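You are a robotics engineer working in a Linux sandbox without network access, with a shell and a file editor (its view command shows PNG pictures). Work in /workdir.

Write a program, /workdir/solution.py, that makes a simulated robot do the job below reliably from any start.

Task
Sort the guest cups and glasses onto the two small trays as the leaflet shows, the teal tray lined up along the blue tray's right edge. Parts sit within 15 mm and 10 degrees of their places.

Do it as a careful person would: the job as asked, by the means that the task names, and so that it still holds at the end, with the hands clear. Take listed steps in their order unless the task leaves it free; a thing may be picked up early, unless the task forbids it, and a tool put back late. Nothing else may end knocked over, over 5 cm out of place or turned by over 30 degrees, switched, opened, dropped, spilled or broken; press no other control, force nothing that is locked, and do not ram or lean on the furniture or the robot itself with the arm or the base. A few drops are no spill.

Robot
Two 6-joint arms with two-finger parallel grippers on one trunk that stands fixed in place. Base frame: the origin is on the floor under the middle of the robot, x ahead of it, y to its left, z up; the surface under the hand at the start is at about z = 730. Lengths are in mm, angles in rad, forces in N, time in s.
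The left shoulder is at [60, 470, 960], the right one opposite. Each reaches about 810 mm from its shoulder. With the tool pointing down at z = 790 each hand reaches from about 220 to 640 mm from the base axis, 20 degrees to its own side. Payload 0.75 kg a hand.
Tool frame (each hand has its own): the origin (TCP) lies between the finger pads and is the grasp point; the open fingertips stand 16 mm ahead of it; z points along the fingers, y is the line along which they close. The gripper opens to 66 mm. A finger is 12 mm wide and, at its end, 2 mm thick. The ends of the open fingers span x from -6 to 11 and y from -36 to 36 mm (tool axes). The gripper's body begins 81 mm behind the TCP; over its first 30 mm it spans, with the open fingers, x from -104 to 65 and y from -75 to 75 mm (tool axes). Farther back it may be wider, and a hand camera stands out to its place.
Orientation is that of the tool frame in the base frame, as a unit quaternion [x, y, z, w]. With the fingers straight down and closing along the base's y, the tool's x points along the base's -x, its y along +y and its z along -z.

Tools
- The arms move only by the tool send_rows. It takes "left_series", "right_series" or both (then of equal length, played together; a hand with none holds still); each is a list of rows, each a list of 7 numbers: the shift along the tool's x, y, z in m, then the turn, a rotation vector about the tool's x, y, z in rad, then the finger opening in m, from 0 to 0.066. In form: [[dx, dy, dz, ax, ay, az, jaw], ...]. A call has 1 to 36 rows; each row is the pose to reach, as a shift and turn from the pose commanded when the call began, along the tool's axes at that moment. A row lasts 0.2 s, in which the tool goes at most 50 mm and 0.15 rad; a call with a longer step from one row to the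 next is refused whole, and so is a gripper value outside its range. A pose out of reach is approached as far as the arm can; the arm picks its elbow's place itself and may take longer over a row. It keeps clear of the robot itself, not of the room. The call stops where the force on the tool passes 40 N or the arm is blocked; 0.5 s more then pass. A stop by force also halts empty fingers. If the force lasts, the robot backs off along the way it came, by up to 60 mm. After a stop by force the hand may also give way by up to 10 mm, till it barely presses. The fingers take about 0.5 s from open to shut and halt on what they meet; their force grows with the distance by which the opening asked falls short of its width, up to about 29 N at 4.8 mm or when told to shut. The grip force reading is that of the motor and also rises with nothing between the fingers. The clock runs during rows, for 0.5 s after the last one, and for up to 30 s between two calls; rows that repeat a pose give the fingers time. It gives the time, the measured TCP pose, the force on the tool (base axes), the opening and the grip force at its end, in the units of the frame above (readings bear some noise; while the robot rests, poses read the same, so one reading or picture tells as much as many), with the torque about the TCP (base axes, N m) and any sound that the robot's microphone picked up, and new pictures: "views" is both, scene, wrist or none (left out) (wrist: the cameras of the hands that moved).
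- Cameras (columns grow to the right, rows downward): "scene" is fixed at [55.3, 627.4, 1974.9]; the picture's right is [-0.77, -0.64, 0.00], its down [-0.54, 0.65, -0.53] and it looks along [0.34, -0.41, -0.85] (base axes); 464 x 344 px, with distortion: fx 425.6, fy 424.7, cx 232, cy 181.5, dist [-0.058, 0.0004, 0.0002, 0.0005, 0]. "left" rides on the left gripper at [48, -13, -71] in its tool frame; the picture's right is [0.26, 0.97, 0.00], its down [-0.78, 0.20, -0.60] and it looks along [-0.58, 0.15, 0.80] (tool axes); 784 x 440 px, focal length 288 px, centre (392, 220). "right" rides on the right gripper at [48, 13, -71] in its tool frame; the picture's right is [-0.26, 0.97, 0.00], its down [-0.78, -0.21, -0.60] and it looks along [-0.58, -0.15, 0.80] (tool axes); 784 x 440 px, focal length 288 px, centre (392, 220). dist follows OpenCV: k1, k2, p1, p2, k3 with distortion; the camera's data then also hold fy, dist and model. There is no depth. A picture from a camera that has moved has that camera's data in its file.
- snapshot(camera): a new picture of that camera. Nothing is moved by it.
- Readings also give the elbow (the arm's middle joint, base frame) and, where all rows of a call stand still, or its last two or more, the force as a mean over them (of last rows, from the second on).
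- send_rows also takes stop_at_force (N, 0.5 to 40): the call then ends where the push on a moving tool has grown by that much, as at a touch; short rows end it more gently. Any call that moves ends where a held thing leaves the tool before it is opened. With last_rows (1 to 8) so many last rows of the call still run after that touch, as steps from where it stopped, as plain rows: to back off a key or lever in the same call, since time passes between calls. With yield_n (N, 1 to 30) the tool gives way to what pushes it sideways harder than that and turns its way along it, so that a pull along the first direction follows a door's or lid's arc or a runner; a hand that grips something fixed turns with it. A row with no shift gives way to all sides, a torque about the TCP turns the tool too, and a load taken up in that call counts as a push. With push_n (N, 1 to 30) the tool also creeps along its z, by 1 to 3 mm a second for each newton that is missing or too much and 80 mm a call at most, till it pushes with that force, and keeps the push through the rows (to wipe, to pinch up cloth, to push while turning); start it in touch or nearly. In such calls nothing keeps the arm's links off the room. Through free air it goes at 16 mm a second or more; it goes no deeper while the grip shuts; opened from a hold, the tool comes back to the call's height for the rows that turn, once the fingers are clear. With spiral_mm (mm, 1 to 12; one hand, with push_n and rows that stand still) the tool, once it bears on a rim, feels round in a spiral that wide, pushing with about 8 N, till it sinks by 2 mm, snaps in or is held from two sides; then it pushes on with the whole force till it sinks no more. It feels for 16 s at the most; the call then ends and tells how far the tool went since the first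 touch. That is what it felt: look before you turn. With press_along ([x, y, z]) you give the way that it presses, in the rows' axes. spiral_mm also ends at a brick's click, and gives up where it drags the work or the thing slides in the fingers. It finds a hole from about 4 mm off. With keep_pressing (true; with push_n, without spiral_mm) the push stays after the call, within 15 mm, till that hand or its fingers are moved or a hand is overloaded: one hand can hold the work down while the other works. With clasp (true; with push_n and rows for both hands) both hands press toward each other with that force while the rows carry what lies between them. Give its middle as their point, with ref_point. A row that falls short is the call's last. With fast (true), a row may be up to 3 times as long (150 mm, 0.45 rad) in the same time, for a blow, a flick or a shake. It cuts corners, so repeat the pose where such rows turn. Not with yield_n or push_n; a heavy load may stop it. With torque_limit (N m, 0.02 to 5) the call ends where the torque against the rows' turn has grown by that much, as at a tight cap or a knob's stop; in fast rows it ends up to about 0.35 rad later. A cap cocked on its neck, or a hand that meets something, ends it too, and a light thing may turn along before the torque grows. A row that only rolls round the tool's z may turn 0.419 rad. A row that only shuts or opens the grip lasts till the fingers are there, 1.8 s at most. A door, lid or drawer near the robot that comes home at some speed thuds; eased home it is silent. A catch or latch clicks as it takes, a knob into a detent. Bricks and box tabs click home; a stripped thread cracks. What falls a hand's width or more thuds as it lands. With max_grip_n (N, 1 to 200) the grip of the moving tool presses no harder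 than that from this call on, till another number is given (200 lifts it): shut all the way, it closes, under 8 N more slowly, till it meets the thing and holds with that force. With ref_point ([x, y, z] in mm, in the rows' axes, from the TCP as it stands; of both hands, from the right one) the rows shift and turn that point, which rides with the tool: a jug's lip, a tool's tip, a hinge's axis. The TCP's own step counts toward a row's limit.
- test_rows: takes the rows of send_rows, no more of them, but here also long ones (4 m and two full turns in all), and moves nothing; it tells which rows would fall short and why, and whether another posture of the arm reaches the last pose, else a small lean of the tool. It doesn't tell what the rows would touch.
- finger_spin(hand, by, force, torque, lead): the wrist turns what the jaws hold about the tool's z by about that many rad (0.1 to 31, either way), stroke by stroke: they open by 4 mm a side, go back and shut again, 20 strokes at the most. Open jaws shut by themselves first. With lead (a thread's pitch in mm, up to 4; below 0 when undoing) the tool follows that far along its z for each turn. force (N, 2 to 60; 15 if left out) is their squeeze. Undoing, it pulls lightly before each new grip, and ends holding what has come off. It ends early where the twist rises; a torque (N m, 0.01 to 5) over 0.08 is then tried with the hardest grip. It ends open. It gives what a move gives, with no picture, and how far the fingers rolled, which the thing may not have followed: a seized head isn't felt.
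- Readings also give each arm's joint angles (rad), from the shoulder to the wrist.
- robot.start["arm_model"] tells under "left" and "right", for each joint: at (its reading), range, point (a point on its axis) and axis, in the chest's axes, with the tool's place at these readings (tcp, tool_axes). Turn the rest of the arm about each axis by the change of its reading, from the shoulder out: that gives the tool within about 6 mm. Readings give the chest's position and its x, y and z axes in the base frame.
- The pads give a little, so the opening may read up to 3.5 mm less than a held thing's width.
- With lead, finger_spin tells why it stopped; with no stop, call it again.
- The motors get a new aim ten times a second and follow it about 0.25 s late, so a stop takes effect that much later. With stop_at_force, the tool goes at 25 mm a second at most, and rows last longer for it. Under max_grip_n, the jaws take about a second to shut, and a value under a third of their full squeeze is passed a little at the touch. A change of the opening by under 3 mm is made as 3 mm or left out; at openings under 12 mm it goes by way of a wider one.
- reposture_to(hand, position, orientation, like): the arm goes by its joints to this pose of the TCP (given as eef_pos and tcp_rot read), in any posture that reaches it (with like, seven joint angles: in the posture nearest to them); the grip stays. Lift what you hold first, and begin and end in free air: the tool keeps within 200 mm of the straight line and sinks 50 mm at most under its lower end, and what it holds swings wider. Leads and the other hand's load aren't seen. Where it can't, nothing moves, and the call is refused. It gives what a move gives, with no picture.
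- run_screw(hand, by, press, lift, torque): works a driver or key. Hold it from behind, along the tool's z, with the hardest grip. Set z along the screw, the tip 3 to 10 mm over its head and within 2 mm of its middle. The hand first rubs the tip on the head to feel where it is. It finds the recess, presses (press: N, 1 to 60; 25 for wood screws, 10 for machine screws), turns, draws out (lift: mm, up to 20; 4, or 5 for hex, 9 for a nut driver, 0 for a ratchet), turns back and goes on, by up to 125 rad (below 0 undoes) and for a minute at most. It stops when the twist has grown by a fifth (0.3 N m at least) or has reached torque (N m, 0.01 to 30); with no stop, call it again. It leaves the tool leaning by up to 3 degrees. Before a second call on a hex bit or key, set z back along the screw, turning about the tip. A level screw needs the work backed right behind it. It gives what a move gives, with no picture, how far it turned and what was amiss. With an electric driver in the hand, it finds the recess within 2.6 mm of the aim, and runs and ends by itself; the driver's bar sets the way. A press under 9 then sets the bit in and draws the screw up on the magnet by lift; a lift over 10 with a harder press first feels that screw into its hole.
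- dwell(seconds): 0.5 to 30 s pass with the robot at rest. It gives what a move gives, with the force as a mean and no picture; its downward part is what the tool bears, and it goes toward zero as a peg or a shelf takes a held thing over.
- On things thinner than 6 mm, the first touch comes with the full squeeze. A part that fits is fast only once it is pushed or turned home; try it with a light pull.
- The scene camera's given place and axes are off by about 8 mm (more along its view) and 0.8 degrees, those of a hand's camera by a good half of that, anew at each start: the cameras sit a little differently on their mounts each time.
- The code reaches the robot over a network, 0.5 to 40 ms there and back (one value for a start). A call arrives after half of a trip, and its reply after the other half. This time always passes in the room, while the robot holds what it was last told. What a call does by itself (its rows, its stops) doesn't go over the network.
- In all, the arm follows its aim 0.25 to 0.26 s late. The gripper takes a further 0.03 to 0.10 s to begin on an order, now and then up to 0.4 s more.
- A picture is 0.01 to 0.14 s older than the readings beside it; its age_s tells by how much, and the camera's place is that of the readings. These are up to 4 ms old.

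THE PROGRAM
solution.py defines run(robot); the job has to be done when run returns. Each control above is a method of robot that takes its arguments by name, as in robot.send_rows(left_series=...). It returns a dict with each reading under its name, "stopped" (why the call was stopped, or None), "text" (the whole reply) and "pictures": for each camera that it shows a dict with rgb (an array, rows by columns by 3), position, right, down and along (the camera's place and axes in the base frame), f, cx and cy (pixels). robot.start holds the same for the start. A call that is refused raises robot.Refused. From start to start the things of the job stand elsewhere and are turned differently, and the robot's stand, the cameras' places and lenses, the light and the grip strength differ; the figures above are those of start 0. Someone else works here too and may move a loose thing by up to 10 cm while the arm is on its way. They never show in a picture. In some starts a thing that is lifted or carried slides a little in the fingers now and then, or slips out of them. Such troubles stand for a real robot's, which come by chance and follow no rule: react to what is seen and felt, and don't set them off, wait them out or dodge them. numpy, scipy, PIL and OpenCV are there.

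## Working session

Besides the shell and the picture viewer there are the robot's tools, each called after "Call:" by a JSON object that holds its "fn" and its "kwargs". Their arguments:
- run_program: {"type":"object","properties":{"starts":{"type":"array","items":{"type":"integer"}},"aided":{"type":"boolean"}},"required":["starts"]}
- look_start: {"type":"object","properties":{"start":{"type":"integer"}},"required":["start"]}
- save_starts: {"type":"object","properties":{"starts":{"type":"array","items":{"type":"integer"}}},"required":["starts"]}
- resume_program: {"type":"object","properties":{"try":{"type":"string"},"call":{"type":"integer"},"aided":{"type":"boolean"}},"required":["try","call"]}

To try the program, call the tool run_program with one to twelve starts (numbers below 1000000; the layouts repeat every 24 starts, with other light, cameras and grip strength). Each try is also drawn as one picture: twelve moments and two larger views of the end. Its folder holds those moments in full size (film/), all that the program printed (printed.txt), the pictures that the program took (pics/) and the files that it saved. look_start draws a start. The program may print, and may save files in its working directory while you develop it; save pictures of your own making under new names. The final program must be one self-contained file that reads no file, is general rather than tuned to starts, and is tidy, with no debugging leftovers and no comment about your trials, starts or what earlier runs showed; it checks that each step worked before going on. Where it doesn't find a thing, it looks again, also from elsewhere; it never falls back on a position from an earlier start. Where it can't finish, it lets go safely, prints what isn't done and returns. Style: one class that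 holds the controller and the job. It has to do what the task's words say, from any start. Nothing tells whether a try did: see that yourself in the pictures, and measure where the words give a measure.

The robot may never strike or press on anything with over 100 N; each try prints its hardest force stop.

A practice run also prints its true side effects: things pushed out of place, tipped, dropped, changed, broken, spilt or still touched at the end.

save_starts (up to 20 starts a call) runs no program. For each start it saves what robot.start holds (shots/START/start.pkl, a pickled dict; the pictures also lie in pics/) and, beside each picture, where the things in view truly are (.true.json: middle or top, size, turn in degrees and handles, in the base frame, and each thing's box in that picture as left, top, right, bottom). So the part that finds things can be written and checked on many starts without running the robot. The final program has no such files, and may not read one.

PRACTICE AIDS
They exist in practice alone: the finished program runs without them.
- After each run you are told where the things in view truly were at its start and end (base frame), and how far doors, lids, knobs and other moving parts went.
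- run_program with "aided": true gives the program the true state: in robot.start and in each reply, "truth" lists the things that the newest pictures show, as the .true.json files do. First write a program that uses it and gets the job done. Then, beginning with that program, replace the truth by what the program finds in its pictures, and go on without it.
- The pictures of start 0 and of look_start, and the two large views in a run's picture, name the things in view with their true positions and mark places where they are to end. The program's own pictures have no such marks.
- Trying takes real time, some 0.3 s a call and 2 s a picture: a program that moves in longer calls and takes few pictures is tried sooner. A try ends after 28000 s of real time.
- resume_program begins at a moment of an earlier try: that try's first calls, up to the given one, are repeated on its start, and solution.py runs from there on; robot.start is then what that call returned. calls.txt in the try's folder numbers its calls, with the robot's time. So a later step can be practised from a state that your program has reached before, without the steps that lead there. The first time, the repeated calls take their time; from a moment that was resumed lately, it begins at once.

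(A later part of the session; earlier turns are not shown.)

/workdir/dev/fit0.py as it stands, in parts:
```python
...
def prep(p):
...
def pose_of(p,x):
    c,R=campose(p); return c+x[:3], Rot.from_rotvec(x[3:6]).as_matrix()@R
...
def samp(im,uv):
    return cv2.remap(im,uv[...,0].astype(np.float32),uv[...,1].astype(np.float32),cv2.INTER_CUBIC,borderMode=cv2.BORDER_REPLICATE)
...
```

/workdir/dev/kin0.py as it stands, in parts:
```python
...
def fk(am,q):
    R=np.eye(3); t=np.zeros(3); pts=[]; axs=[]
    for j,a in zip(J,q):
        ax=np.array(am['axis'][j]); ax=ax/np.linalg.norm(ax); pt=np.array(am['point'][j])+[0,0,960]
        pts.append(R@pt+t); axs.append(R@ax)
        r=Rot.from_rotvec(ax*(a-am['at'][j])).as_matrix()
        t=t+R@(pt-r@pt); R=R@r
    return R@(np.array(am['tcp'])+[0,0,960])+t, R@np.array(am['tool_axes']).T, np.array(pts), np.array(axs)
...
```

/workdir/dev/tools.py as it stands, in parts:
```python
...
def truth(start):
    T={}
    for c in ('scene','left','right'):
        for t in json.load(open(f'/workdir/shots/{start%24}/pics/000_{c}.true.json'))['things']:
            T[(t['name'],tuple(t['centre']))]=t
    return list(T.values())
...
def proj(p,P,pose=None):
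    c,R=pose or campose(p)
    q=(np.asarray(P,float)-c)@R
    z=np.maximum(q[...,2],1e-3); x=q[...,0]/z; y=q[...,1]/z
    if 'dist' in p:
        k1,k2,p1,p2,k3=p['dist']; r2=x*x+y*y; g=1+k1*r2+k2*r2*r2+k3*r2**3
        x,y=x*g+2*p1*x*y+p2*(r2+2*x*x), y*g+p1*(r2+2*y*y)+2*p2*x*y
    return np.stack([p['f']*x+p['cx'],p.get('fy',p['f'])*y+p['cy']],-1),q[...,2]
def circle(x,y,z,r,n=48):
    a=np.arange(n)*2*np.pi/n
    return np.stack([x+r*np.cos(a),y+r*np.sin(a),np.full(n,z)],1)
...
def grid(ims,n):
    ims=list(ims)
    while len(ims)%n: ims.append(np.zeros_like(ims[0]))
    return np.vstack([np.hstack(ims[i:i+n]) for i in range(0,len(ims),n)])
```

Call:
{"fn": "run_program", "kwargs": {"starts": [25,26,28,32,34,36,42,47]}}

```text
start 25: the program ran to its end; ended at 21 s after 9 calls; force stops 0; side effects: none; picture: runs/006_start25/film.png
truly, at the start (base frame, mm): small tray middle [557.0, 134.0, 739.0], turned -85.0 degrees; small tray middle [482.0, -161.0, 739.0], turned -99.0 degrees; guest cup middle [494.0, 326.0, 766.0], turned -67.0 degrees; guest cup middle [380.0, 451.0, 766.0], turned 114.0 degrees; guest cup middle [700.0, -361.0, 766.0], turned 50.0 degrees; guest cup middle [711.0, 421.0, 766.0], turned -110.0 degrees; guest cup middle [679.0, 321.0, 766.0], turned 38.0 degrees; guest cup middle [405.0, -444.0, 766.0], turned 147.0 degrees; tall guest glass middle [605.0, 458.0, 780.0], turned 107.0 degrees; tall guest glass middle [505.0, -348.0, 780.0], turned 128.0 degrees; tall guest glass middle [593.0, -453.0, 780.0], turned -156.0 degrees; dimpled guest glass middle [373.0, -352.0, 758.0], turned 179.0 degrees; dimpled guest glass middle [519.0, 446.0, 758.0], turned 13.0 degrees; dimpled guest glass middle [711.0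, -459.0, 758.0], turned 85.0 degrees; dimpled guest glass middle [762.0, -240.0, 758.0], turned -173.0 degrees; dimpled guest glass middle [595.0, 320.0, 758.0], turned 50.0 degrees
truly, at the end (base frame, mm): small tray middle [557.0, 134.0, 739.0], turned -85.0 degrees; small tray middle [482.0, -161.0, 739.0], turned -99.0 degrees; guest cup middle [494.0, 326.0, 766.0], turned -67.0 degrees; guest cup middle [380.0, 451.0, 766.0], turned 114.0 degrees; guest cup middle [700.0, -361.0, 766.0], turned 50.0 degrees; guest cup middle [711.0, 421.0, 766.0], turned -110.0 degrees; guest cup middle [679.0, 321.0, 766.0], turned 38.0 degrees; guest cup middle [405.0, -444.0, 766.0], turned 147.0 degrees; tall guest glass middle [605.0, 458.0, 780.0], turned 107.0 degrees; tall guest glass middle [505.0, -348.0, 780.0], turned 128.0 degrees; tall guest glass middle [593.0, -453.0, 780.0], turned -156.0 degrees; dimpled guest glass middle [373.0, -352.0, 758.0], turned 179.0 degrees; dimpled guest glass middle [519.0, 446.0, 758.0], turned 13.0 degrees; dimpled guest glass middle [711.0, -459.0, 758.0], turned 85.0 degrees; dimpled guest glass middle [762.0, -240.0, 758.0], turned -173.0 degrees; dimpled guest glass middle [595.0, 320.0, 758.0], turned 50.0 degrees

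start 26: the program ran to its end; ended at 20 s after 9 calls; force stops 0; side effects: none; picture: runs/006_start26/film.png
truly, at the start (base frame, mm): small tray middle [519.0, 134.0, 739.0], turned -83.0 degrees; small tray middle [447.0, -166.0, 739.0], turned -89.0 degrees; guest cup middle [511.0, 325.0, 766.0], turned -50.0 degrees; guest cup middle [300.0, 300.0, 766.0], turned 102.0 degrees; guest cup middle [595.0, -343.0, 766.0], turned 31.0 degrees; guest cup middle [782.0, 349.0, 766.0], turned -114.0 degrees; guest cup middle [730.0, 255.0, 766.0], turned 18.0 degrees; guest cup middle [321.0, -385.0, 766.0], turned 125.0 degrees; tall guest glass middle [607.0, 449.0, 780.0], turned 101.0 degrees; tall guest glass middle [508.0, -350.0, 780.0], turned 134.0 degrees; tall guest glass middle [596.0, -438.0, 780.0], turned -164.0 degrees; dimpled guest glass middle [428.0, -350.0, 758.0], turned 170.0 degrees; dimpled guest glass middle [518.0, 421.0, 758.0], turned 26.0 degrees; dimpled guest glass middle [756.0, -383.0, 758.0], turned 80.0 degrees; dimpled guest glass middle [719.0, -305.0, 758.0], turned -178.0 degrees; dimpled guest glass middle [597.0, 327.0, 758.0], turned 63.0 degrees
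truly, at the end (base frame, mm): small tray middle [519.0, 134.0, 739.0], turned -83.0 degrees; small tray middle [447.0, -166.0, 739.0], turned -89.0 degrees; guest cup middle [511.0, 325.0, 766.0], turned -50.0 degrees; guest cup middle [300.0, 300.0, 766.0], turned 102.0 degrees; guest cup middle [595.0, -343.0, 766.0], turned 31.0 degrees; guest cup middle [782.0, 349.0, 766.0], turned -114.0 degrees; guest cup middle [730.0, 255.0, 766.0], turned 18.0 degrees; guest cup middle [321.0, -385.0, 766.0], turned 125.0 degrees; tall guest glass middle [607.0, 449.0, 780.0], turned 101.0 degrees; tall guest glass middle [508.0, -350.0, 780.0], turned 134.0 degrees; tall guest glass middle [596.0, -438.0, 780.0], turned -164.0 degrees; dimpled guest glass middle [428.0, -350.0, 758.0], turned 170.0 degrees; dimpled guest glass middle [518.0, 421.0, 758.0], turned 26.0 degrees; dimpled guest glass middle [756.0, -383.0, 758.0], turned 80.0 degrees; dimpled guest glass middle [719.0, -305.0, 758.0], turned -178.0 degrees; dimpled guest glass middle [597.0, 327.0, 758.0], turned 63.0 degrees

start 28: the program ran to its end; ended at 19 s after 9 calls; force stops 0; side effects: none; picture: runs/006_start28/film.png
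truly, at the start (base frame, mm): small tray middle [512.0, 189.0, 739.0], turned -94.0 degrees; small tray middle [471.0, -117.0, 739.0], turned -94.0 degrees; guest cup middle [511.0, 375.0, 766.0], turned -50.0 degrees; guest cup middle [353.0, 450.0, 766.0], turned 100.0 degrees; guest cup middle [663.0, -294.0, 766.0], turned 69.0 degrees; guest cup middle [738.0, 480.0, 766.0], turned -114.0 degrees; guest cup middle [705.0, 266.0, 766.0], turned 79.0 degrees; guest cup middle [396.0, -309.0, 766.0], turned 117.0 degrees; tall guest glass middle [597.0, 471.0, 780.0], turned 98.0 degrees; tall guest glass middle [507.0, -302.0, 780.0], turned 131.0 degrees; tall guest glass middle [600.0, -391.0, 780.0], turned -164.0 degrees; dimpled guest glass middle [304.0, -310.0, 758.0], turned -169.0 degrees; dimpled guest glass middle [519.0, 471.0, 758.0], turned 33.0 degrees; dimpled guest glass middle [769.0, -314.0, 758.0], turned 72.0 degrees; dimpled guest glass middle [709.0, -167.0, 758.0], turned 141.0 degrees; dimpled guest glass middle [595.0, 370.0, 758.0], turned 50.0 degrees
truly, at the end (base frame, mm): small tray middle [512.0, 189.0, 739.0], turned -94.0 degrees; small tray middle [471.0, -117.0, 739.0], turned -94.0 degrees; guest cup middle [511.0, 375.0, 766.0], turned -50.0 degrees; guest cup middle [353.0, 450.0, 766.0], turned 100.0 degrees; guest cup middle [663.0, -294.0, 766.0], turned 69.0 degrees; guest cup middle [738.0, 480.0, 766.0], turned -114.0 degrees; guest cup middle [705.0, 266.0, 766.0], turned 79.0 degrees; guest cup middle [396.0, -309.0, 766.0], turned 117.0 degrees; tall guest glass middle [597.0, 471.0, 780.0], turned 98.0 degrees; tall guest glass middle [507.0, -302.0, 780.0], turned 131.0 degrees; tall guest glass middle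 [600.0, -391.0, 780.0], turned -164.0 degrees; dimpled guest glass middle [304.0, -310.0, 758.0], turned -169.0 degrees; dimpled guest glass middle [519.0, 471.0, 758.0], turned 33.0 degrees; dimpled guest glass middle [769.0, -314.0, 758.0], turned 72.0 degrees; dimpled guest glass middle [709.0, -167.0, 758.0], turned 141.0 degrees; dimpled guest glass middle [595.0, 370.0, 758.0], turned 50.0 degrees

start 32: the program ran to its end; ended at 19 s after 9 calls; force stops 0; side effects: none; picture: runs/006_start32/film.png
truly, at the start (base frame, mm): small tray middle [514.0, 125.0, 739.0], turned -97.0 degrees; small tray middle [519.0, -153.0, 739.0], turned -88.0 degrees; guest cup middle [511.0, 325.0, 766.0], turned -50.0 degrees; guest cup middle [319.0, 397.0, 766.0], turned 116.0 degrees; guest cup middle [618.0, -332.0, 766.0], turned 49.0 degrees; guest cup middle [775.0, 312.0, 766.0], turned -73.0 degrees; guest cup middle [686.0, 352.0, 766.0], turned 67.0 degrees; guest cup middle [428.0, -443.0, 766.0], turned 143.0 degrees; tall guest glass middle [601.0, 423.0, 780.0], turned 95.0 degrees; tall guest glass middle [507.0, -352.0, 780.0], turned 131.0 degrees; tall guest glass middle [594.0, -437.0, 780.0], turned -178.0 degrees; dimpled guest glass middle [376.0, -330.0, 758.0], turned -158.0 degrees; dimpled guest glass middle [522.0, 430.0, 758.0], turned 42.0 degrees; dimpled guest glass middle [712.0, -447.0, 758.0], turned 100.0 degrees; dimpled guest glass middle [715.0, -357.0, 758.0], turned 168.0 degrees; dimpled guest glass middle [596.0, 324.0, 758.0], turned 33.0 degrees
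truly, at the end (base frame, mm): small tray middle [514.0, 125.0, 739.0], turned -97.0 degrees; small tray middle [519.0, -153.0, 739.0], turned -88.0 degrees; guest cup middle [511.0, 325.0, 766.0], turned -50.0 degrees; guest cup middle [319.0, 397.0, 766.0], turned 116.0 degrees; guest cup middle [618.0, -332.0, 766.0], turned 49.0 degrees; guest cup middle [775.0, 312.0, 766.0], turned -73.0 degrees; guest cup middle [686.0, 352.0, 766.0], turned 67.0 degrees; guest cup middle [428.0, -443.0, 766.0], turned 143.0 degrees; tall guest glass middle [601.0, 423.0, 780.0], turned 95.0 degrees; tall guest glass middle [507.0, -352.0, 780.0], turned 131.0 degrees; tall guest glass middle [594.0, -437.0, 780.0], turned -178.0 degrees; dimpled guest glass middle [376.0, -330.0, 758.0], turned -158.0 degrees; dimpled guest glass middle [522.0, 430.0, 758.0], turned 42.0 degrees; dimpled guest glass middle [712.0, -447.0, 758.0], turned 100.0 degrees; dimpled guest glass middle [715.0, -357.0, 758.0], turned 168.0 degrees; dimpled guest glass middle [596.0, 324.0, 758.0], turned 33.0 degrees

start 34: the program ran to its end; ended at 20 s after 9 calls; force stops 0; side effects: none; picture: runs/006_start34/film.png
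truly, at the start (base frame, mm): small tray middle [503.0, 138.0, 739.0], turned -95.0 degrees; small tray middle [523.0, -152.0, 739.0], turned -92.0 degrees; guest cup middle [477.0, 323.0, 766.0], turned -34.0 degrees; guest cup middle [386.0, 430.0, 766.0], turned 73.0 degrees; guest cup middle [610.0, -337.0, 766.0], turned 21.0 degrees; guest cup middle [775.0, 398.0, 766.0], turned -70.0 degrees; guest cup middle [670.0, 351.0, 766.0], turned 44.0 degrees; guest cup middle [389.0, -379.0, 766.0], turned 159.0 degrees; tall guest glass middle [590.0, 406.0, 780.0], turned 93.0 degrees; tall guest glass middle [506.0, -342.0, 780.0], turned 133.0 degrees; tall guest glass middle [595.0, -444.0, 780.0], turned -171.0 degrees; dimpled guest glass middle [310.0, -286.0, 758.0], turned 152.0 degrees; dimpled guest glass middle [510.0, 424.0, 758.0], turned 31.0 degrees; dimpled guest glass middle [788.0, -369.0, 758.0], turned 92.0 degrees; dimpled guest glass middle [709.0, -380.0, 758.0], turned -178.0 degrees; dimpled guest glass middle [699.0, 209.0, 758.0], turned 59.0 degrees
truly, at the end (base frame, mm): small tray middle [503.0, 138.0, 739.0], turned -95.0 degrees; small tray middle [523.0, -152.0, 739.0], turned -92.0 degrees; guest cup middle [477.0, 323.0, 766.0], turned -34.0 degrees; guest cup middle [386.0, 430.0, 766.0], turned 73.0 degrees; guest cup middle [610.0, -337.0, 766.0], turned 21.0 degrees; guest cup middle [775.0, 398.0, 766.0], turned -70.0 degrees; guest cup middle [670.0, 351.0, 766.0], turned 44.0 degrees; guest cup middle [389.0, -379.0, 766.0], turned 159.0 degrees; tall guest glass middle [590.0, 406.0, 780.0], turned 93.0 degrees; tall guest glass middle [506.0, -342.0, 780.0], turned 133.0 degrees; tall guest glass middle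 [595.0, -444.0, 780.0], turned -171.0 degrees; dimpled guest glass middle [310.0, -286.0, 758.0], turned 152.0 degrees; dimpled guest glass middle [510.0, 424.0, 758.0], turned 31.0 degrees; dimpled guest glass middle [788.0, -369.0, 758.0], turned 92.0 degrees; dimpled guest glass middle [709.0, -380.0, 758.0], turned -178.0 degrees; dimpled guest glass middle [699.0, 209.0, 758.0], turned 59.0 degrees

start 36: the program ran to its end; ended at 19 s after 9 calls; force stops 0; side effects: none; picture: runs/006_start36/film.png
truly, at the start (base frame, mm): small tray middle [492.0, 128.0, 739.0], turned -97.0 degrees; small tray middle [621.0, -162.0, 739.0], turned -91.0 degrees; guest cup middle [581.0, 314.0, 766.0], turned -84.0 degrees; guest cup middle [289.0, 377.0, 766.0], turned 86.0 degrees; guest cup middle [633.0, -354.0, 766.0], turned 24.0 degrees; guest cup middle [709.0, 409.0, 766.0], turned -88.0 degrees; guest cup middle [715.0, 324.0, 766.0], turned 73.0 degrees; guest cup middle [307.0, -422.0, 766.0], turned 174.0 degrees; tall guest glass middle [592.0, 448.0, 780.0], turned 96.0 degrees; tall guest glass middle [507.0, -338.0, 780.0], turned 126.0 degrees; tall guest glass middle [588.0, -450.0, 780.0], turned -174.0 degrees; dimpled guest glass middle [288.0, -247.0, 758.0], turned 147.0 degrees; dimpled guest glass middle [514.0, 447.0, 758.0], turned 38.0 degrees; dimpled guest glass middle [716.0, -443.0, 758.0], turned 117.0 degrees; dimpled guest glass middle [735.0, -344.0, 758.0], turned -151.0 degrees; dimpled guest glass middle [691.0, 219.0, 758.0], turned 26.0 degrees
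truly, at the end (base frame, mm): small tray middle [492.0, 128.0, 739.0], turned -97.0 degrees; small tray middle [621.0, -162.0, 739.0], turned -91.0 degrees; guest cup middle [581.0, 314.0, 766.0], turned -84.0 degrees; guest cup middle [289.0, 377.0, 766.0], turned 86.0 degrees; guest cup middle [633.0, -354.0, 766.0], turned 24.0 degrees; guest cup middle [709.0, 409.0, 766.0], turned -88.0 degrees; guest cup middle [715.0, 324.0, 766.0], turned 73.0 degrees; guest cup middle [307.0, -422.0, 766.0], turned 174.0 degrees; tall guest glass middle [592.0, 448.0, 780.0], turned 96.0 degrees; tall guest glass middle [507.0, -338.0, 780.0], turned 126.0 degrees; tall guest glass middle [588.0, -450.0, 780.0], turned -174.0 degrees; dimpled guest glass middle [288.0, -247.0, 758.0], turned 147.0 degrees; dimpled guest glass middle [514.0, 447.0, 758.0], turned 38.0 degrees; dimpled guest glass middle [716.0, -443.0, 758.0], turned 117.0 degrees; dimpled guest glass middle [735.0, -344.0, 758.0], turned -151.0 degrees; dimpled guest glass middle [691.0, 219.0, 758.0], turned 26.0 degrees

start 42: the program ran to its end; ended at 19 s after 9 calls; force stops 0; side effects: none; picture: runs/006_start42/film.png
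truly, at the start (base frame, mm): small tray middle [557.0, 189.0, 739.0], turned -86.0 degrees; small tray middle [568.0, -106.0, 739.0], turned -83.0 degrees; guest cup middle [511.0, 375.0, 766.0], turned -50.0 degrees; guest cup middle [357.0, 441.0, 766.0], turned 137.0 degrees; guest cup middle [607.0, -299.0, 766.0], turned 31.0 degrees; guest cup middle [803.0, 429.0, 766.0], turned -117.0 degrees; guest cup middle [703.0, 411.0, 766.0], turned 74.0 degrees; guest cup middle [400.0, -384.0, 766.0], turned 120.0 degrees; tall guest glass middle [607.0, 457.0, 780.0], turned 78.0 degrees; tall guest glass middle [510.0, -294.0, 780.0], turned 130.0 degrees; tall guest glass middle [593.0, -390.0, 780.0], turned -160.0 degrees; dimpled guest glass middle [315.0, -290.0, 758.0], turned -152.0 degrees; dimpled guest glass middle [528.0, 503.0, 758.0], turned 29.0 degrees; dimpled guest glass middle [728.0, -391.0, 758.0], turned 81.0 degrees; dimpled guest glass middle [701.0, -303.0, 758.0], turned 179.0 degrees; dimpled guest glass middle [595.0, 370.0, 758.0], turned 50.0 degrees
truly, at the end (base frame, mm): small tray middle [557.0, 189.0, 739.0], turned -86.0 degrees; small tray middle [568.0, -106.0, 739.0], turned -83.0 degrees; guest cup middle [511.0, 375.0, 766.0], turned -50.0 degrees; guest cup middle [357.0, 441.0, 766.0], turned 137.0 degrees; guest cup middle [607.0, -299.0, 766.0], turned 31.0 degrees; guest cup middle [803.0, 429.0, 766.0], turned -117.0 degrees; guest cup middle [703.0, 411.0, 766.0], turned 74.0 degrees; guest cup middle [400.0, -384.0, 766.0], turned 120.0 degrees; tall guest glass middle [607.0, 457.0, 780.0], turned 78.0 degrees; tall guest glass middle [510.0, -294.0, 780.0], turned 130.0 degrees; tall guest glass middle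 [593.0, -390.0, 780.0], turned -160.0 degrees; dimpled guest glass middle [315.0, -290.0, 758.0], turned -152.0 degrees; dimpled guest glass middle [528.0, 503.0, 758.0], turned 29.0 degrees; dimpled guest glass middle [728.0, -391.0, 758.0], turned 81.0 degrees; dimpled guest glass middle [701.0, -303.0, 758.0], turned 179.0 degrees; dimpled guest glass middle [595.0, 370.0, 758.0], turned 50.0 degrees

start 47: the program ran to its end; ended at 19 s after 9 calls; force stops 0; side effects: none; picture: runs/006_start47/film.png
truly, at the start (base frame, mm): small tray middle [497.0, 141.0, 739.0], turned -90.0 degrees; small tray middle [606.0, -154.0, 739.0], turned -95.0 degrees; guest cup middle [494.0, 323.0, 766.0], turned -46.0 degrees; guest cup middle [390.0, 388.0, 766.0], turned 88.0 degrees; guest cup middle [562.0, -345.0, 766.0], turned 46.0 degrees; guest cup middle [679.0, 419.0, 766.0], turned -90.0 degrees; guest cup middle [692.0, 267.0, 766.0], turned 27.0 degrees; guest cup middle [310.0, -393.0, 766.0], turned 131.0 degrees; tall guest glass middle [605.0, 442.0, 780.0], turned 93.0 degrees; tall guest glass middle [391.0, -268.0, 780.0], turned 136.0 degrees; tall guest glass middle [593.0, -435.0, 780.0], turned -160.0 degrees; dimpled guest glass middle [439.0, -347.0, 758.0], turned 175.0 degrees; dimpled guest glass middle [527.0, 415.0, 758.0], turned 44.0 degrees; dimpled guest glass middle [783.0, -440.0, 758.0], turned 96.0 degrees; dimpled guest glass middle [736.0, -328.0, 758.0], turned -176.0 degrees; dimpled guest glass middle [595.0, 320.0, 758.0], turned 50.0 degrees
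truly, at the end (base frame, mm): small tray middle [497.0, 141.0, 739.0], turned -90.0 degrees; small tray middle [606.0, -154.0, 739.0], turned -95.0 degrees; guest cup middle [494.0, 323.0, 766.0], turned -46.0 degrees; guest cup middle [390.0, 388.0, 766.0], turned 88.0 degrees; guest cup middle [562.0, -345.0, 766.0], turned 46.0 degrees; guest cup middle [679.0, 419.0, 766.0], turned -90.0 degrees; guest cup middle [692.0, 267.0, 766.0], turned 27.0 degrees; guest cup middle [310.0, -393.0, 766.0], turned 131.0 degrees; tall guest glass middle [605.0, 442.0, 780.0], turned 93.0 degrees; tall guest glass middle [391.0, -268.0, 780.0], turned 136.0 degrees; tall guest glass middle [593.0, -435.0, 780.0], turned -160.0 degrees; dimpled guest glass middle [439.0, -347.0, 758.0], turned 175.0 degrees; dimpled guest glass middle [527.0, 415.0, 758.0], turned 44.0 degrees; dimpled guest glass middle [783.0, -440.0, 758.0], turned 96.0 degrees; dimpled guest glass middle [736.0, -328.0, 758.0], turned -176.0 degrees; dimpled guest glass middle [595.0, 320.0, 758.0], turned 50.0 degrees
```

```bash
cd /workdir
for s in 25 26 28 32 34 36 42 47; do python3 dev/fit0.py 006_start$s $s > runs/006_start$s/fit.txt; done; awk '{print $1,$2,$(NF-8),$(NF-7)}' runs/006_start25/fit.txt | head -0; python3 - <<'EOF'
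import pickle,numpy as np
for s in (25,26,28,32,34,36,42,47):
    F=pickle.load(open(f'/workdir/runs/006_start{s}/fit.pkl','rb'))
    print(s,' '.join('%d/%d'%(v[3],v[4]) for v in F.values()))
EOF
python3 -c "
import sys; sys.path.insert(0,'dev')
from fit0 import *
L=pickle.load(open('runs/006_start36/log.pkl','rb'))
cv2.imwrite('v/a.png',cv2.resize(grid([L[i]['pictures'][h]['rgb'][::-1,::-1,::-1] for i in range(1,10) for h in ('left','right')],4),None,fx=.6,fy=.6,interpolation=cv2.INTER_AREA))
"
```

```text
25 165/172 295/322 178/184 203/217 188/191 117/121 38/39 38/38 153/158 131/141 17/20 239/288 156/177 217/233 162/167 96/99 61/72 64/72 106/117 115/127
26 168/182 241/268 162/176 205/218 148/153 99/103 50/52 72/79 132/136 91/104 201/215 232/273 191/201 237/260 47/68 119/123 64/65 69/82 158/164 106/118
28 151/158 285/305 188/200 209/226 168/178 108/110 49/49 63/69 110/121 123/137 181/192 252/280 165/179 229/238 25/32 91/93 53/56 94/107 137/141 144/167
32 176/197 245/268 147/157 193/208 157/165 123/130 55/56 86/89 140/151 87/98 180/207 264/302 140/148 219/232 173/175 143/148 55/57 44/50 43/48 99/113
34 127/136 246/263 180/197 208/225 145/152 104/109 47/49 70/72 143/153 115/118 216/228 241/276 142/147 239/257 203/212 149/155 63/65 64/75 135/143 116/128
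36 195/201 232/261 171/179 227/239 137/141 125/130 61/61 91/96 153/160 133/139 143/152 120/164 117/126 240/255 191/198 25/33 70/74 25/30 131/140 67/77
42 226/238 274/306 163/174 205/219 188/200 123/133 44/45 43/45 116/129 115/132 182/205 279/311 144/157 231/247 148/154 135/141 33/34 68/79 153/161 113/128
47 212/225 323/343 175/195 208/225 170/179 104/110 35/37 84/89 158/165 113/132 192/208 238/273 183/190 205/220 170/187 145/157 69/71 93/106 123/135 68/83
```

View /workdir/v/a.png

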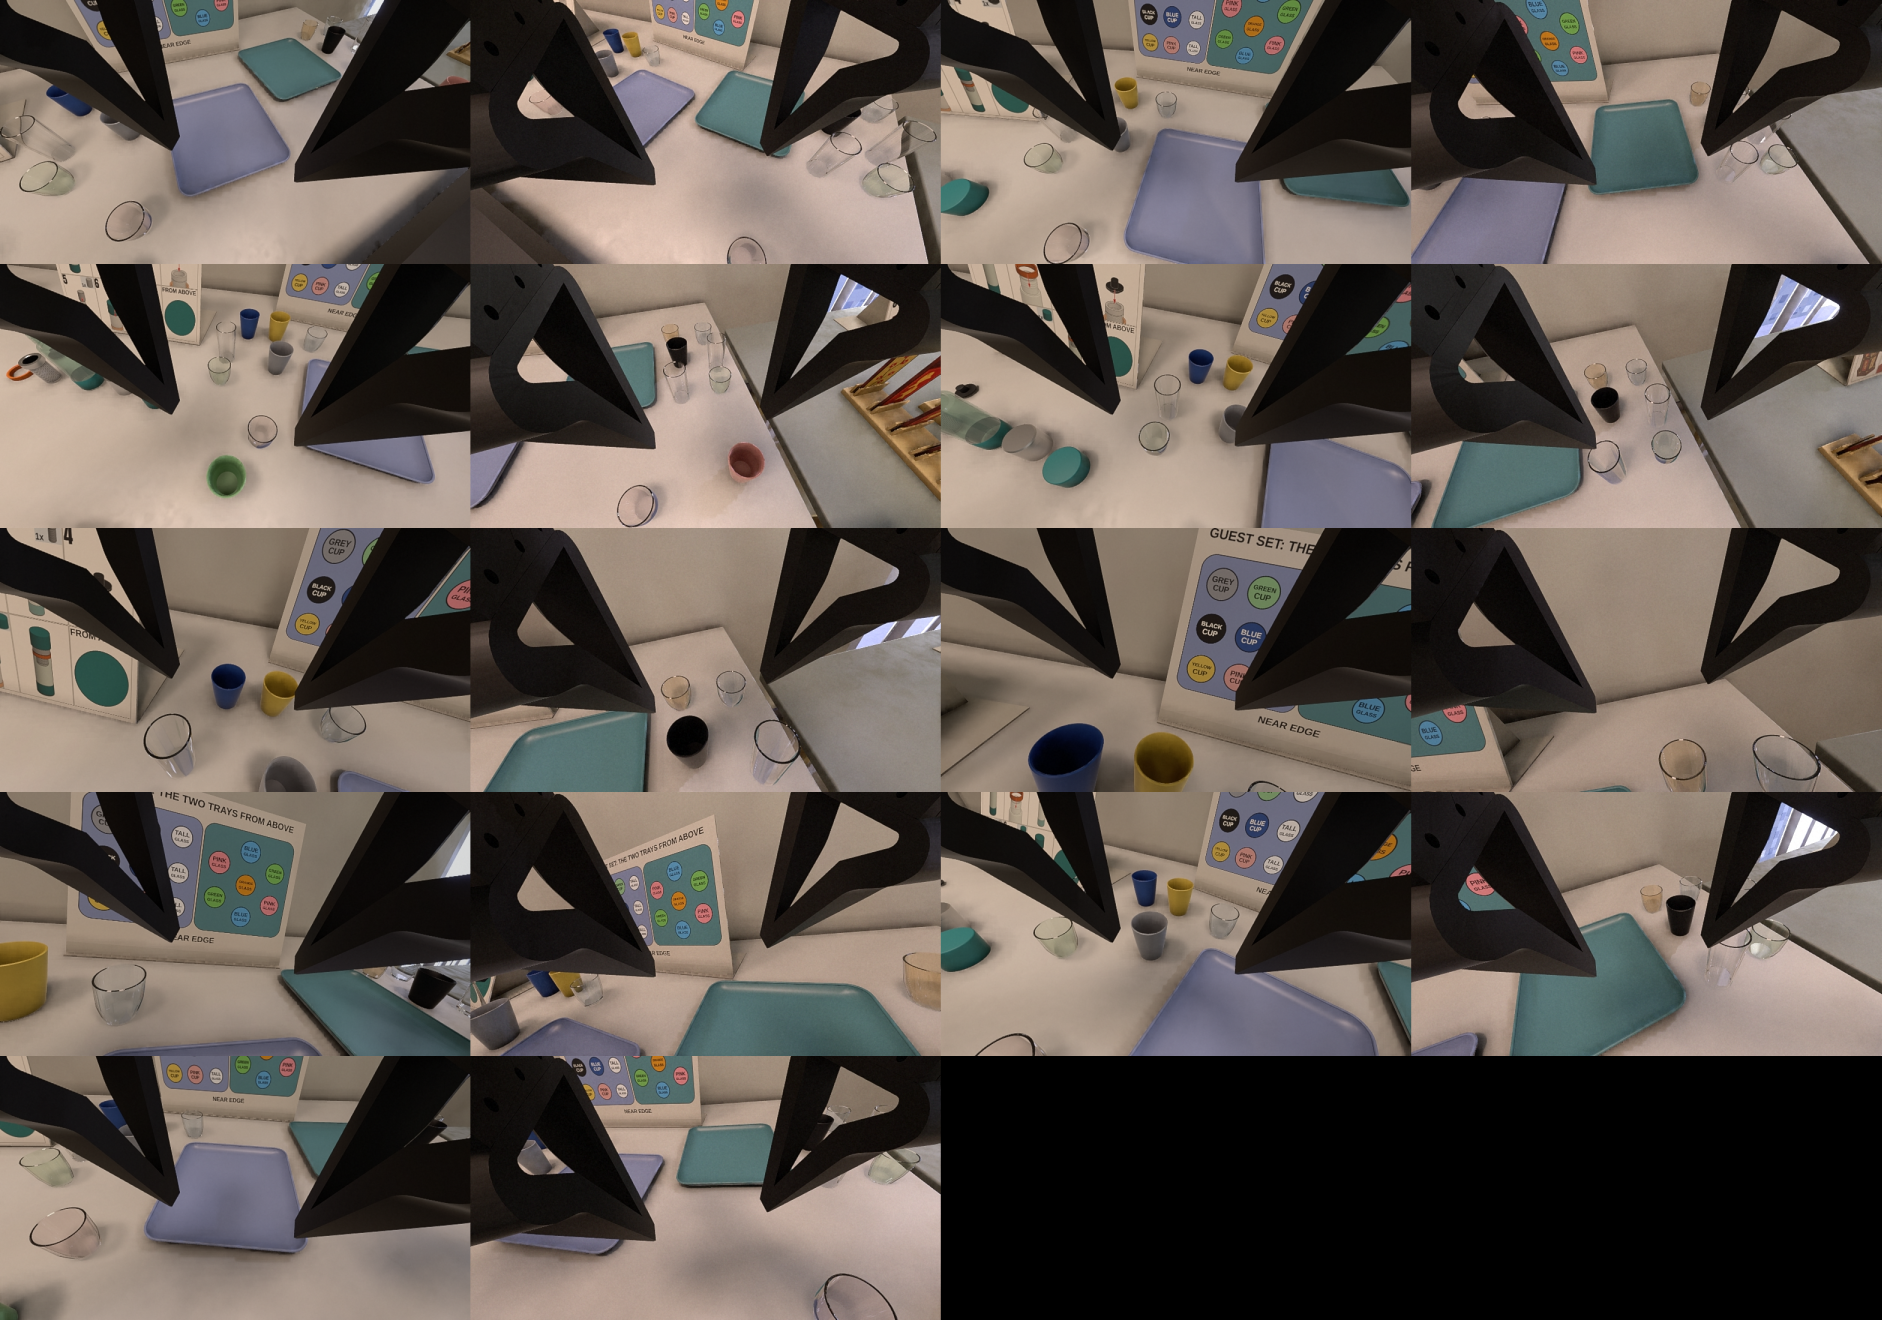

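```bash
cd /workdir; cat > dev/k3.py <<'EOF'
import sys; sys.path.insert(0,'/workdir/dev')
from fit0 import *
from kin0 import fk,J
from scipy.ndimage import gaussian_filter1d as gf
np.set_printoptions(suppress=True,linewidth=220)
E=np.array([[[-2.33,.15,15],[-20.72,5.29,-35]],[[8.14,2.76,15],[15.54,18.91,-22]],[[-1,0,16.32],[6,.09,16.51]]])
def nominal(h):
    s=1 if h=='left' else -1
    al=np.array([-.577,.153*s,.8023]); al/=np.linalg.norm(al); r=np.array([.2565*s,.9665,0]); r-=al*(al@r); r/=np.linalg.norm(r)
    return np.array([48.2,-12.65*s,-70.1]),np.column_stack([r,np.cross(al,r),al])
def mount(h,pics):
    p=pics[0]; im=np.percentile([q['rgb'].max(2) for q in pics],80,axis=0).astype(np.float32); N=nominal(h)
    cam=lambda x:(N[0]+x[:3],Rot.from_rotvec(x[3:]).as_matrix()@N[1])
    P=[];Dr=[]
    for sg in (-1,1):
        for k,n in enumerate((14,14,4)):
            a=np.linspace(.05,.95,n)[:,None]; P.append((E[k,0]*(1-a)+E[k,1]*a+[0,33,0])*[1,sg,1]); Dr.append(np.tile((E[k,1]-E[k,0])*[1,sg,1],(n,1)))
    P=np.vstack(P);Dr=np.vstack(Dr); x=np.zeros(6)
    for K in (40,25,10,5,3):
        pose=cam(x); uv,_=proj(p,P,pose); t=proj(p,P+Dr*.01,pose)[0]-uv; t/=np.linalg.norm(t,axis=1,keepdims=True); n=np.c_[t[:,1],-t[:,0]]
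        ctr=proj(p,np.c_[np.full(len(P),3),np.sign(P[:,1])*38,np.full(len(P),-5)],pose)[0]; n*=np.sign(((uv-ctr)*n).sum(1))[:,None]
        s=np.arange(-K-4,K+4.01,.5); pr=samp(im,uv[:,None]+n[:,None]*s[None,:,None])
        r=gf(np.clip(pr,40,255),2,axis=1,order=1)[:,8:-8]; s=s[8:-8]; j=np.clip(r.argmax(1),1,len(s)-2); i=np.arange(len(j)); a,b,c=r[i,j-1],r[i,j],r[i,j+1]
        U=uv+n*(s[j]+.25*(a-c)/np.minimum(a-2*b+c,-1e-6))[:,None]; ok=(b>7)&(b>=a)&(b>=c)&(uv[:,1]<430)
        x=least_squares(lambda x:np.r_[((proj(p,P,cam(x))[0]-U)*n).sum(1)[ok],.3*x/[4,4,4,.006,.006,.006]],x,loss='cauchy',f_scale=K/4,x_scale=[1,1,1,.01,.01,.01]).x
    return cam(x),x
names=dict(dq=(6,.08),sag=(3,.03),base=(3,6),btilt=(2,.01),link=(3,3),mrot=(3,.01),mt=(3,4),back=(6,.005),gain=(6,.02))
def camof(th,d,mt):
    q,am,pt,Rt,p,R,pts,axs,sg=d; dq=th['dq'].copy()
    com=p-100*R[:,2]; lev=np.array([np.cross(com-pts[k],[0,0,-1])@axs[k] for k in range(6)])
    dq[[1,2,4]]+=th['sag']*(lev[[1,2,4]]/[400,300,100])
    dq+=th['back']*sg+th['gain']*(q-[.5,.3,1.6,0,1,0])
    p2,R2,pts,_=fk(am,q+dq); u=lambda a:a/np.linalg.norm(a)
    p2=p2+th['link']@np.array([u(pts[2]-pts[1]),u(pts[4]-pts[2]),R2[:,2]])
    B=Rot.from_rotvec([*th['btilt'],0]).as_matrix(); p2=pts[1]+B@(p2-pts[1])+th['base']; R2=B@R2
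    p2=p2+pt-p; R2=R2@R.T@Rt
    return p2+R2@(mt[0]+th['mt']),R2@Rot.from_rotvec(th['mrot']).as_matrix()@mt[1]
sets=[]
for run,st in [('004_start0',0)]+[(f'006_start{s}',s) for s in (25,26,28,32,34,36,42,47)]:
    L=pickle.load(open(f'runs/{run}/log.pkl','rb')); Fi=pickle.load(open(f'runs/{run}/fit.pkl','rb'))
    for h in ('left','right'):
        am=L[0]['arm_model'][h]; mt,xm=mount(h,[e['pictures'][h] for e in L[:10]]); D=[]
        for (hh,i),(x,M,med,ni,n) in Fi.items():
            if hh!=h or ni<40 or ni<.8*n or i==0: continue
            e=L[i]; q=np.array(e[h+'_joint angles'])[J]; sg=np.clip((q-np.array(L[i-1][h+'_joint angles'])[J])/.02,-1,1)
            D.append(((q,am,np.array(e[h+'_eef_pos']),Rot.from_quat(e[h+'_tcp_rot']).as_matrix())+fk(am,q)+(sg,),e['pictures'][h],M,x))
        sets.append((st,h,mt,D))
for use in sys.argv[1:]:
    use=use.split(','); TH=[];EE=[];MED=[]
    for st,h,mt,D in sets:
        def un(v):
            th={k:np.zeros(n) for k,(n,s) in names.items()}; o=0
            for k in use: n,s=names[k]; th[k]=v[o:o+n]*s; o+=n
            return th
        def res(v):
            th=un(v); return np.concatenate([((proj(p,M[0],camof(th,d,mt))[0]-M[1])*M[2]).sum(1) for d,p,M,x in D]+[v*3])
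        v=np.zeros(sum(names[k][0] for k in use))
        for sc in (30,10,2,1,1):
            r=res(v); Jm=np.array([(res(v+1e-4*e)-r)/1e-4 for e in np.eye(len(v))]).T; w=1/(1+(r/sc)**2); w[-len(v):]=1; v-=np.linalg.solve((Jm.T*w)@Jm,(Jm.T*w)@r)
        th=un(v); TH.append(np.concatenate([th[k]*(1 if names[k][1]>1 else 57.3) for k in use])); MED.append(np.median(abs(r)))
        for d,p,M,x in D:
            if len(M[0])<100: continue
            c,R=camof(th,d,mt); c0,R0=pose_of(p,x); EE.append(np.r_[c-c0,np.degrees(Rot.from_matrix(R@R0.T).as_rotvec())])
    TH=np.array(TH); print(use,'med px',np.mean(MED).round(3),'rms',np.sqrt(np.mean(np.square(EE),0)).round(2))
    print('  L mean',TH[0::2].mean(0).round(1)); print('  R mean',TH[1::2].mean(0).round(1)); print('  std   ',TH.std(0).round(1))
EOF
export OMP_NUM_THREADS=1; time python3 dev/k3.py dq,mrot dq,mrot,sag dq,mrot,base dq,mrot,sag,base dq,mrot,sag,base,link,btilt dq,mrot,sag,base,back dq,mrot,sag,base,gain
```

```text
['dq', 'mrot'] med px 0.749 rms [1.71 2.62 1.98 0.24 0.23 0.21]
  L mean [-0.4 -0.2  0.1  1.1  0.1 -0.2  0.2 -0.1 -0.4]
  R mean [-0.3 -0.5  0.6  1.2 -0.8 -0.7 -0.2 -0.2  0.5]
  std    [0.8 0.7 1.2 2.  1.9 1.6 0.2 0.2 0.9]
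['dq', 'mrot', 'sag'] med px 0.574 rms [1.55 2.93 1.59 0.3  0.26 0.24]
  L mean [-0.4 -0.2 -0.3  1.1  0.1 -0.2  0.2 -0.1 -0.4  0.   0.4  0.1]
  R mean [-0.3 -1.1  0.5  1.2 -1.  -0.5 -0.1  0.1  0.2  0.4  0.2 -0. ]
  std    [0.8 1.7 1.1 2.  2.2 1.6 0.2 0.2 0.6 0.7 0.9 0.5]
['dq', 'mrot', 'base'] med px 0.388 rms [1.04 1.09 1.05 0.18 0.23 0.12]
  L mean [-0.3 -0.   0.   1.1  0.1 -0.2  0.2 -0.1 -0.4 -0.4  1.   0.4]
  R mean [-0.4  0.   0.1  1.1 -0.9 -0.3 -0.2 -0.1  0.  -3.2 -0.7  1.9]
  std    [0.7 0.2 0.4 2.1 1.4 1.4 0.2 0.1 0.4 5.6 1.9 1.8]
['dq', 'mrot', 'sag', 'base'] med px 0.364 rms [1.   1.02 1.03 0.17 0.22 0.11]
  L mean [-0.3 -0.2 -0.6  1.1  0.2 -0.1  0.2 -0.1 -0.3 -0.   0.5  0.1  0.   1.2 -0.8]
  R mean [-0.3 -0.2 -0.   1.1 -0.8 -0.2 -0.2 -0.   0.   0.   0.1  0.1 -2.7 -0.9  0.6]
  std    [0.7 0.4 0.7 2.1 1.4 1.4 0.2 0.1 0.3 0.2 0.5 0.2 5.7 2.  1.2]
['dq', 'mrot', 'sag', 'base', 'link', 'btilt'] med px 0.313 rms [0.77 0.89 0.79 0.14 0.17 0.1 ]
  L mean [-0.3 -0.4 -0.3  1.1  0.2  0.   0.2 -0.1 -0.2  0.   0.3 -0.   0.4  1.2 -0.9 -0.1  0.4 -0.7 -0.   0.1]
  R mean [-0.4 -0.1 -0.1  1.1 -0.8 -0.2 -0.1 -0.  -0.   0.1  0.2 -0.  -3.1 -0.9 -0.2  0.5  0.3 -0.5  0.1 -0.1]
  std    [0.7 0.3 0.5 2.1 1.5 1.4 0.2 0.1 0.2 0.1 0.4 0.2 5.5 2.4 0.9 0.5 0.6 0.4 0.2 0.3]
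['dq', 'mrot', 'sag', 'base', 'back'] med px 0.336 rms [0.93 1.04 0.94 0.18 0.2  0.11]
  L mean [-0.3 -0.3 -0.5  1.1  0.3 -0.1  0.2 -0.1 -0.3  0.   0.5  0.1  0.2  1.  -1.   0.  -0.   0.  -0.  -0.  -0. ]
  R mean [-0.4 -0.3 -0.1  1.1 -0.7 -0.3 -0.2 -0.   0.1  0.1  0.1  0.  -2.9 -0.6  0.4  0.   0.   0.  -0.  -0.   0. ]
  std    [0.7 0.4 0.7 2.1 1.5 1.5 0.2 0.1 0.3 0.2 0.5 0.3 5.7 1.9 1.4 0.  0.  0.  0.  0.  0. ]
['dq', 'mrot', 'sag', 'base', 'gain'] med px 0.347 rms [1.   1.03 0.94 0.17 0.21 0.11]
  L mean [-0.4 -0.  -0.6  1.1  0.3 -0.1  0.2 -0.2 -0.3 -0.   0.5  0.2 -0.2  1.1 -0.6 -0.   0.1  0.1 -0.4  0.1 -0.1]
  R mean [-0.4 -0.3 -0.2  1.1 -0.7 -0.3 -0.2 -0.   0.   0.1  0.1  0.1 -2.8 -0.7  0.5  0.   0.   0.1 -0.1  0.  -0. ]
  std    [0.7 0.4 0.5 2.1 1.5 1.4 0.2 0.1 0.3 0.2 0.4 0.3 5.1 1.9 1.1 0.1 0.2 0.1 0.3 0.2 0.1]
real	0m31.591s
user	0m31.394s
sys	0m0.180s
```

```bash
cd /workdir
cat > dev/l3.py <<'EOF'
import sys; sys.path.insert(0,'/workdir/dev')
from fit0 import *
from scipy.optimize import minimize
def board(x,y,yaw,u,v):
    R=Rot.from_rotvec([0,0,yaw]).as_matrix()@Rot.from_rotvec([0,math.radians(10),0]).as_matrix()
    return np.array([x,y,730.])+u[...,None]*R[:,1]+v[...,None]*R[:,2]
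ims=[];ims2=[]
for run,st in [('004_start0',0)]+[(f'006_start{s}',s) for s in (25,26,28,32,34,36,42,47)]:
    L=pickle.load(open(f'runs/{run}/log.pkl','rb')); Fi=pickle.load(open(f'runs/{run}/fit.pkl','rb')); V=[]
    for (h,i),(x,M,med,ni,n) in Fi.items():
        if i>9 or ni<80: continue
        p=L[i]['pictures'][h]; im,F,fing=prep(p); lk=lambda a,b,s:np.exp(-((F[...,0]-a)**2+(F[...,1]-b)**2)/2/s**2)*(F[...,2]>-1.2)
        V.append((p,pose_of(p,x),np.dstack([lk(-.08,.24,.09),lk(-.41,.1,.12),F[...,0]<-.4,~fing]).astype(np.float32),F,h))
    def get(P,k):
        a=0;w=1e-3
        for p,pose,Lk,F,h in V:
            uv,z=proj(p,P,pose); s=cv2.remap(Lk,uv[...,0].astype(np.float32),uv[...,1].astype(np.float32),cv2.INTER_LINEAR); m=s[...,3]*(z>30); a=a+s[...,k]*m; w=w+m
        return a/w
    u,v=np.meshgrid(np.arange(-230,231,8.),np.arange(30,310,8.))
    tb=(abs(u-98)<96)&(abs(v-165)<104); tt=(abs(u+98)<96)&(abs(v-165)<104)
    def c1(t): P=board(t[0],t[1],t[2]/200,u,v); return -(get(P,0)*(tb-.3)).sum()-(get(P,1)*(tt-.3)).sum()
    t=min(([x,y,0] for x in range(760,900,30) for y in range(-100,200,30)),key=c1); t=minimize(c1,t,method='Powell',options=dict(xtol=.3,ftol=1e-3)).x
    u2,v2=np.meshgrid(np.arange(-70,71,5.),np.arange(10,150,5.))
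    def c2(t): return -(get(board(t[0],t[1],t[2]/200,u2,v2),2)*((np.hypot(u2,v2-t[3])<42)-.4)).sum()
    t2=min(([x,y,0,70] for x in range(600,760,20) for y in range(540,740,20)),key=c2); t2=minimize(c2,t2,method='Powell',options=dict(xtol=.3,ftol=1e-3)).x
    T=truth(st); print(st,'leaflet',t[:2].round(),round(t[2]/200*57.3),'other',t2[:2].round(),round(t2[2]/200*57.3),t2[3].round(),'blue',[a['centre'][:2] for a in T if 'tray' in a['name'] and a['centre'][1]>0])
    for tt_,out,uu,vv in ((t,ims,np.arange(240,-240,-1.),np.arange(350,-10,-1.)),(t2,ims2,np.arange(160,-160,-1.),np.arange(350,-10,-1.))):
        P=board(tt_[0],tt_[1],tt_[2]/200,*np.meshgrid(uu,vv)); a=0;w=1e-9
        for p,pose,Lk,F,h in V:
            uv,z=proj(p,P,pose); m=(cv2.remap(Lk[...,3],uv[...,0].astype(np.float32),uv[...,1].astype(np.float32),cv2.INTER_LINEAR)>.99)*(z>30)*(300/z)**6; a=a+samp(p['rgb'].astype(np.float32),uv)*m[...,None]; w=w+m
        out.append(np.clip(a/w[...,None],0,255).astype(np.uint8)[...,::-1])
cv2.imwrite('v/a.png',cv2.resize(grid([np.hstack(p) for p in zip(ims2,ims)],3),None,fx=.7,fy=.7,interpolation=cv2.INTER_AREA))
EOF
export OMP_NUM_THREADS=1; time python3 dev/l3.py
```

```text
0 leaflet [775. 140.] 0 other [665. 622.] -4 68.0 blue [[502.0, 128.0]]
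25 leaflet [835. 128.] -4 other [632. 581.] 2 71.0 blue [[557.0, 135.0]]
26 leaflet [735. -49.] 0 other [638. 587.] 0 71.0 blue [[519.0, 134.0]]
28 leaflet [830.  98.] -3 other [644. 638.] 0 71.0 blue [[512.0, 189.0]]
32 leaflet [787. -16.] -4 other [635. 582.] 14 72.0 blue [[514.0, 125.0]]
34 leaflet [760. -83.] 11 other [636. 586.] 1 71.0 blue [[503.0, 138.0]]
36 leaflet [816. 127.] -9 other [640. 590.] -1 68.0 blue [[492.0, 128.0]]
42 leaflet [804. 100.] 3 other [641. 639.] 4 68.0 blue [[557.0, 189.0]]
47 leaflet [788.  51.] 0 other [657. 602.] -2 61.0 blue [[497.0, 141.0]]
real	0m14.868s
user	0m15.358s
sys	0m0.396s
```

View /workdir/v/a.png

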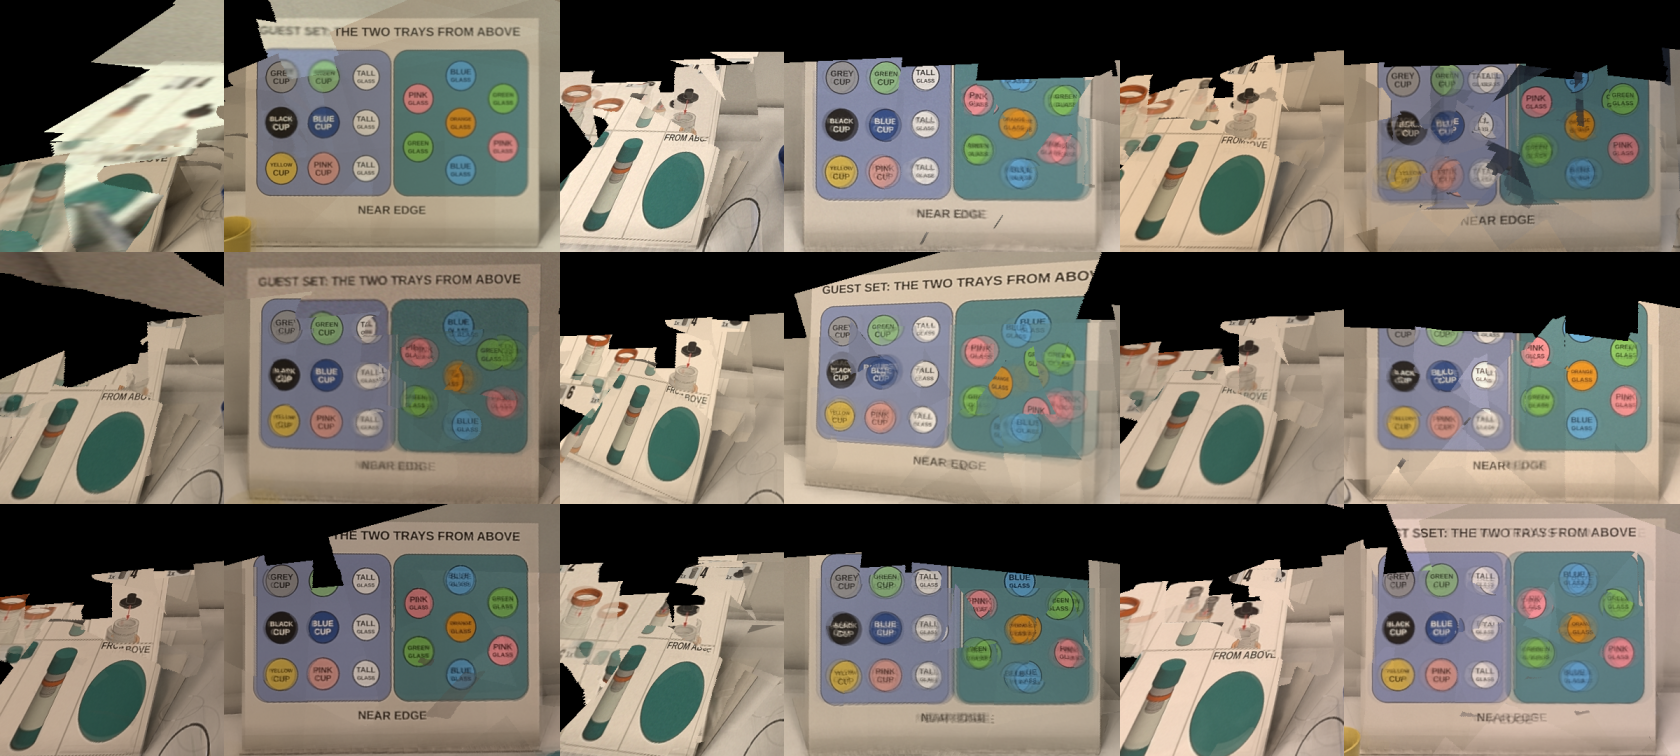

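```bash
cd /workdir
python3 -c "
import sys; sys.path.insert(0,'dev')
from fit0 import *
ims=[]
for st,i in ((36,5),(25,4),(36,6),(42,5)):
    L=pickle.load(open(f'runs/006_start{st}/log.pkl','rb')); Fi=pickle.load(open(f'runs/006_start{st}/fit.pkl','rb'))
    p=L[i]['pictures']['left']; pose=pose_of(p,Fi['left',i][0]); im=np.ascontiguousarray(p['rgb'][::-1,::-1,::-1])
    for x in range(450,1000,50):
        for y in range(400,900,50):
            uv,z=proj(p,[x,y,730],pose); u,v=int(783-uv[0]),int(439-uv[1])
            if z>30 and abs(u)<2000: cv2.circle(im,(u,v),2,(0,0,255),-1); (x%100==0 and y%100==0) and cv2.putText(im,f'{x//10},{y//10}',(u+2,v-2),0,.35,(255,0,0))
    ims.append(im[:,:480])
cv2.imwrite('v/a.png',grid(ims,4))
"
```

```text
(no output)
```

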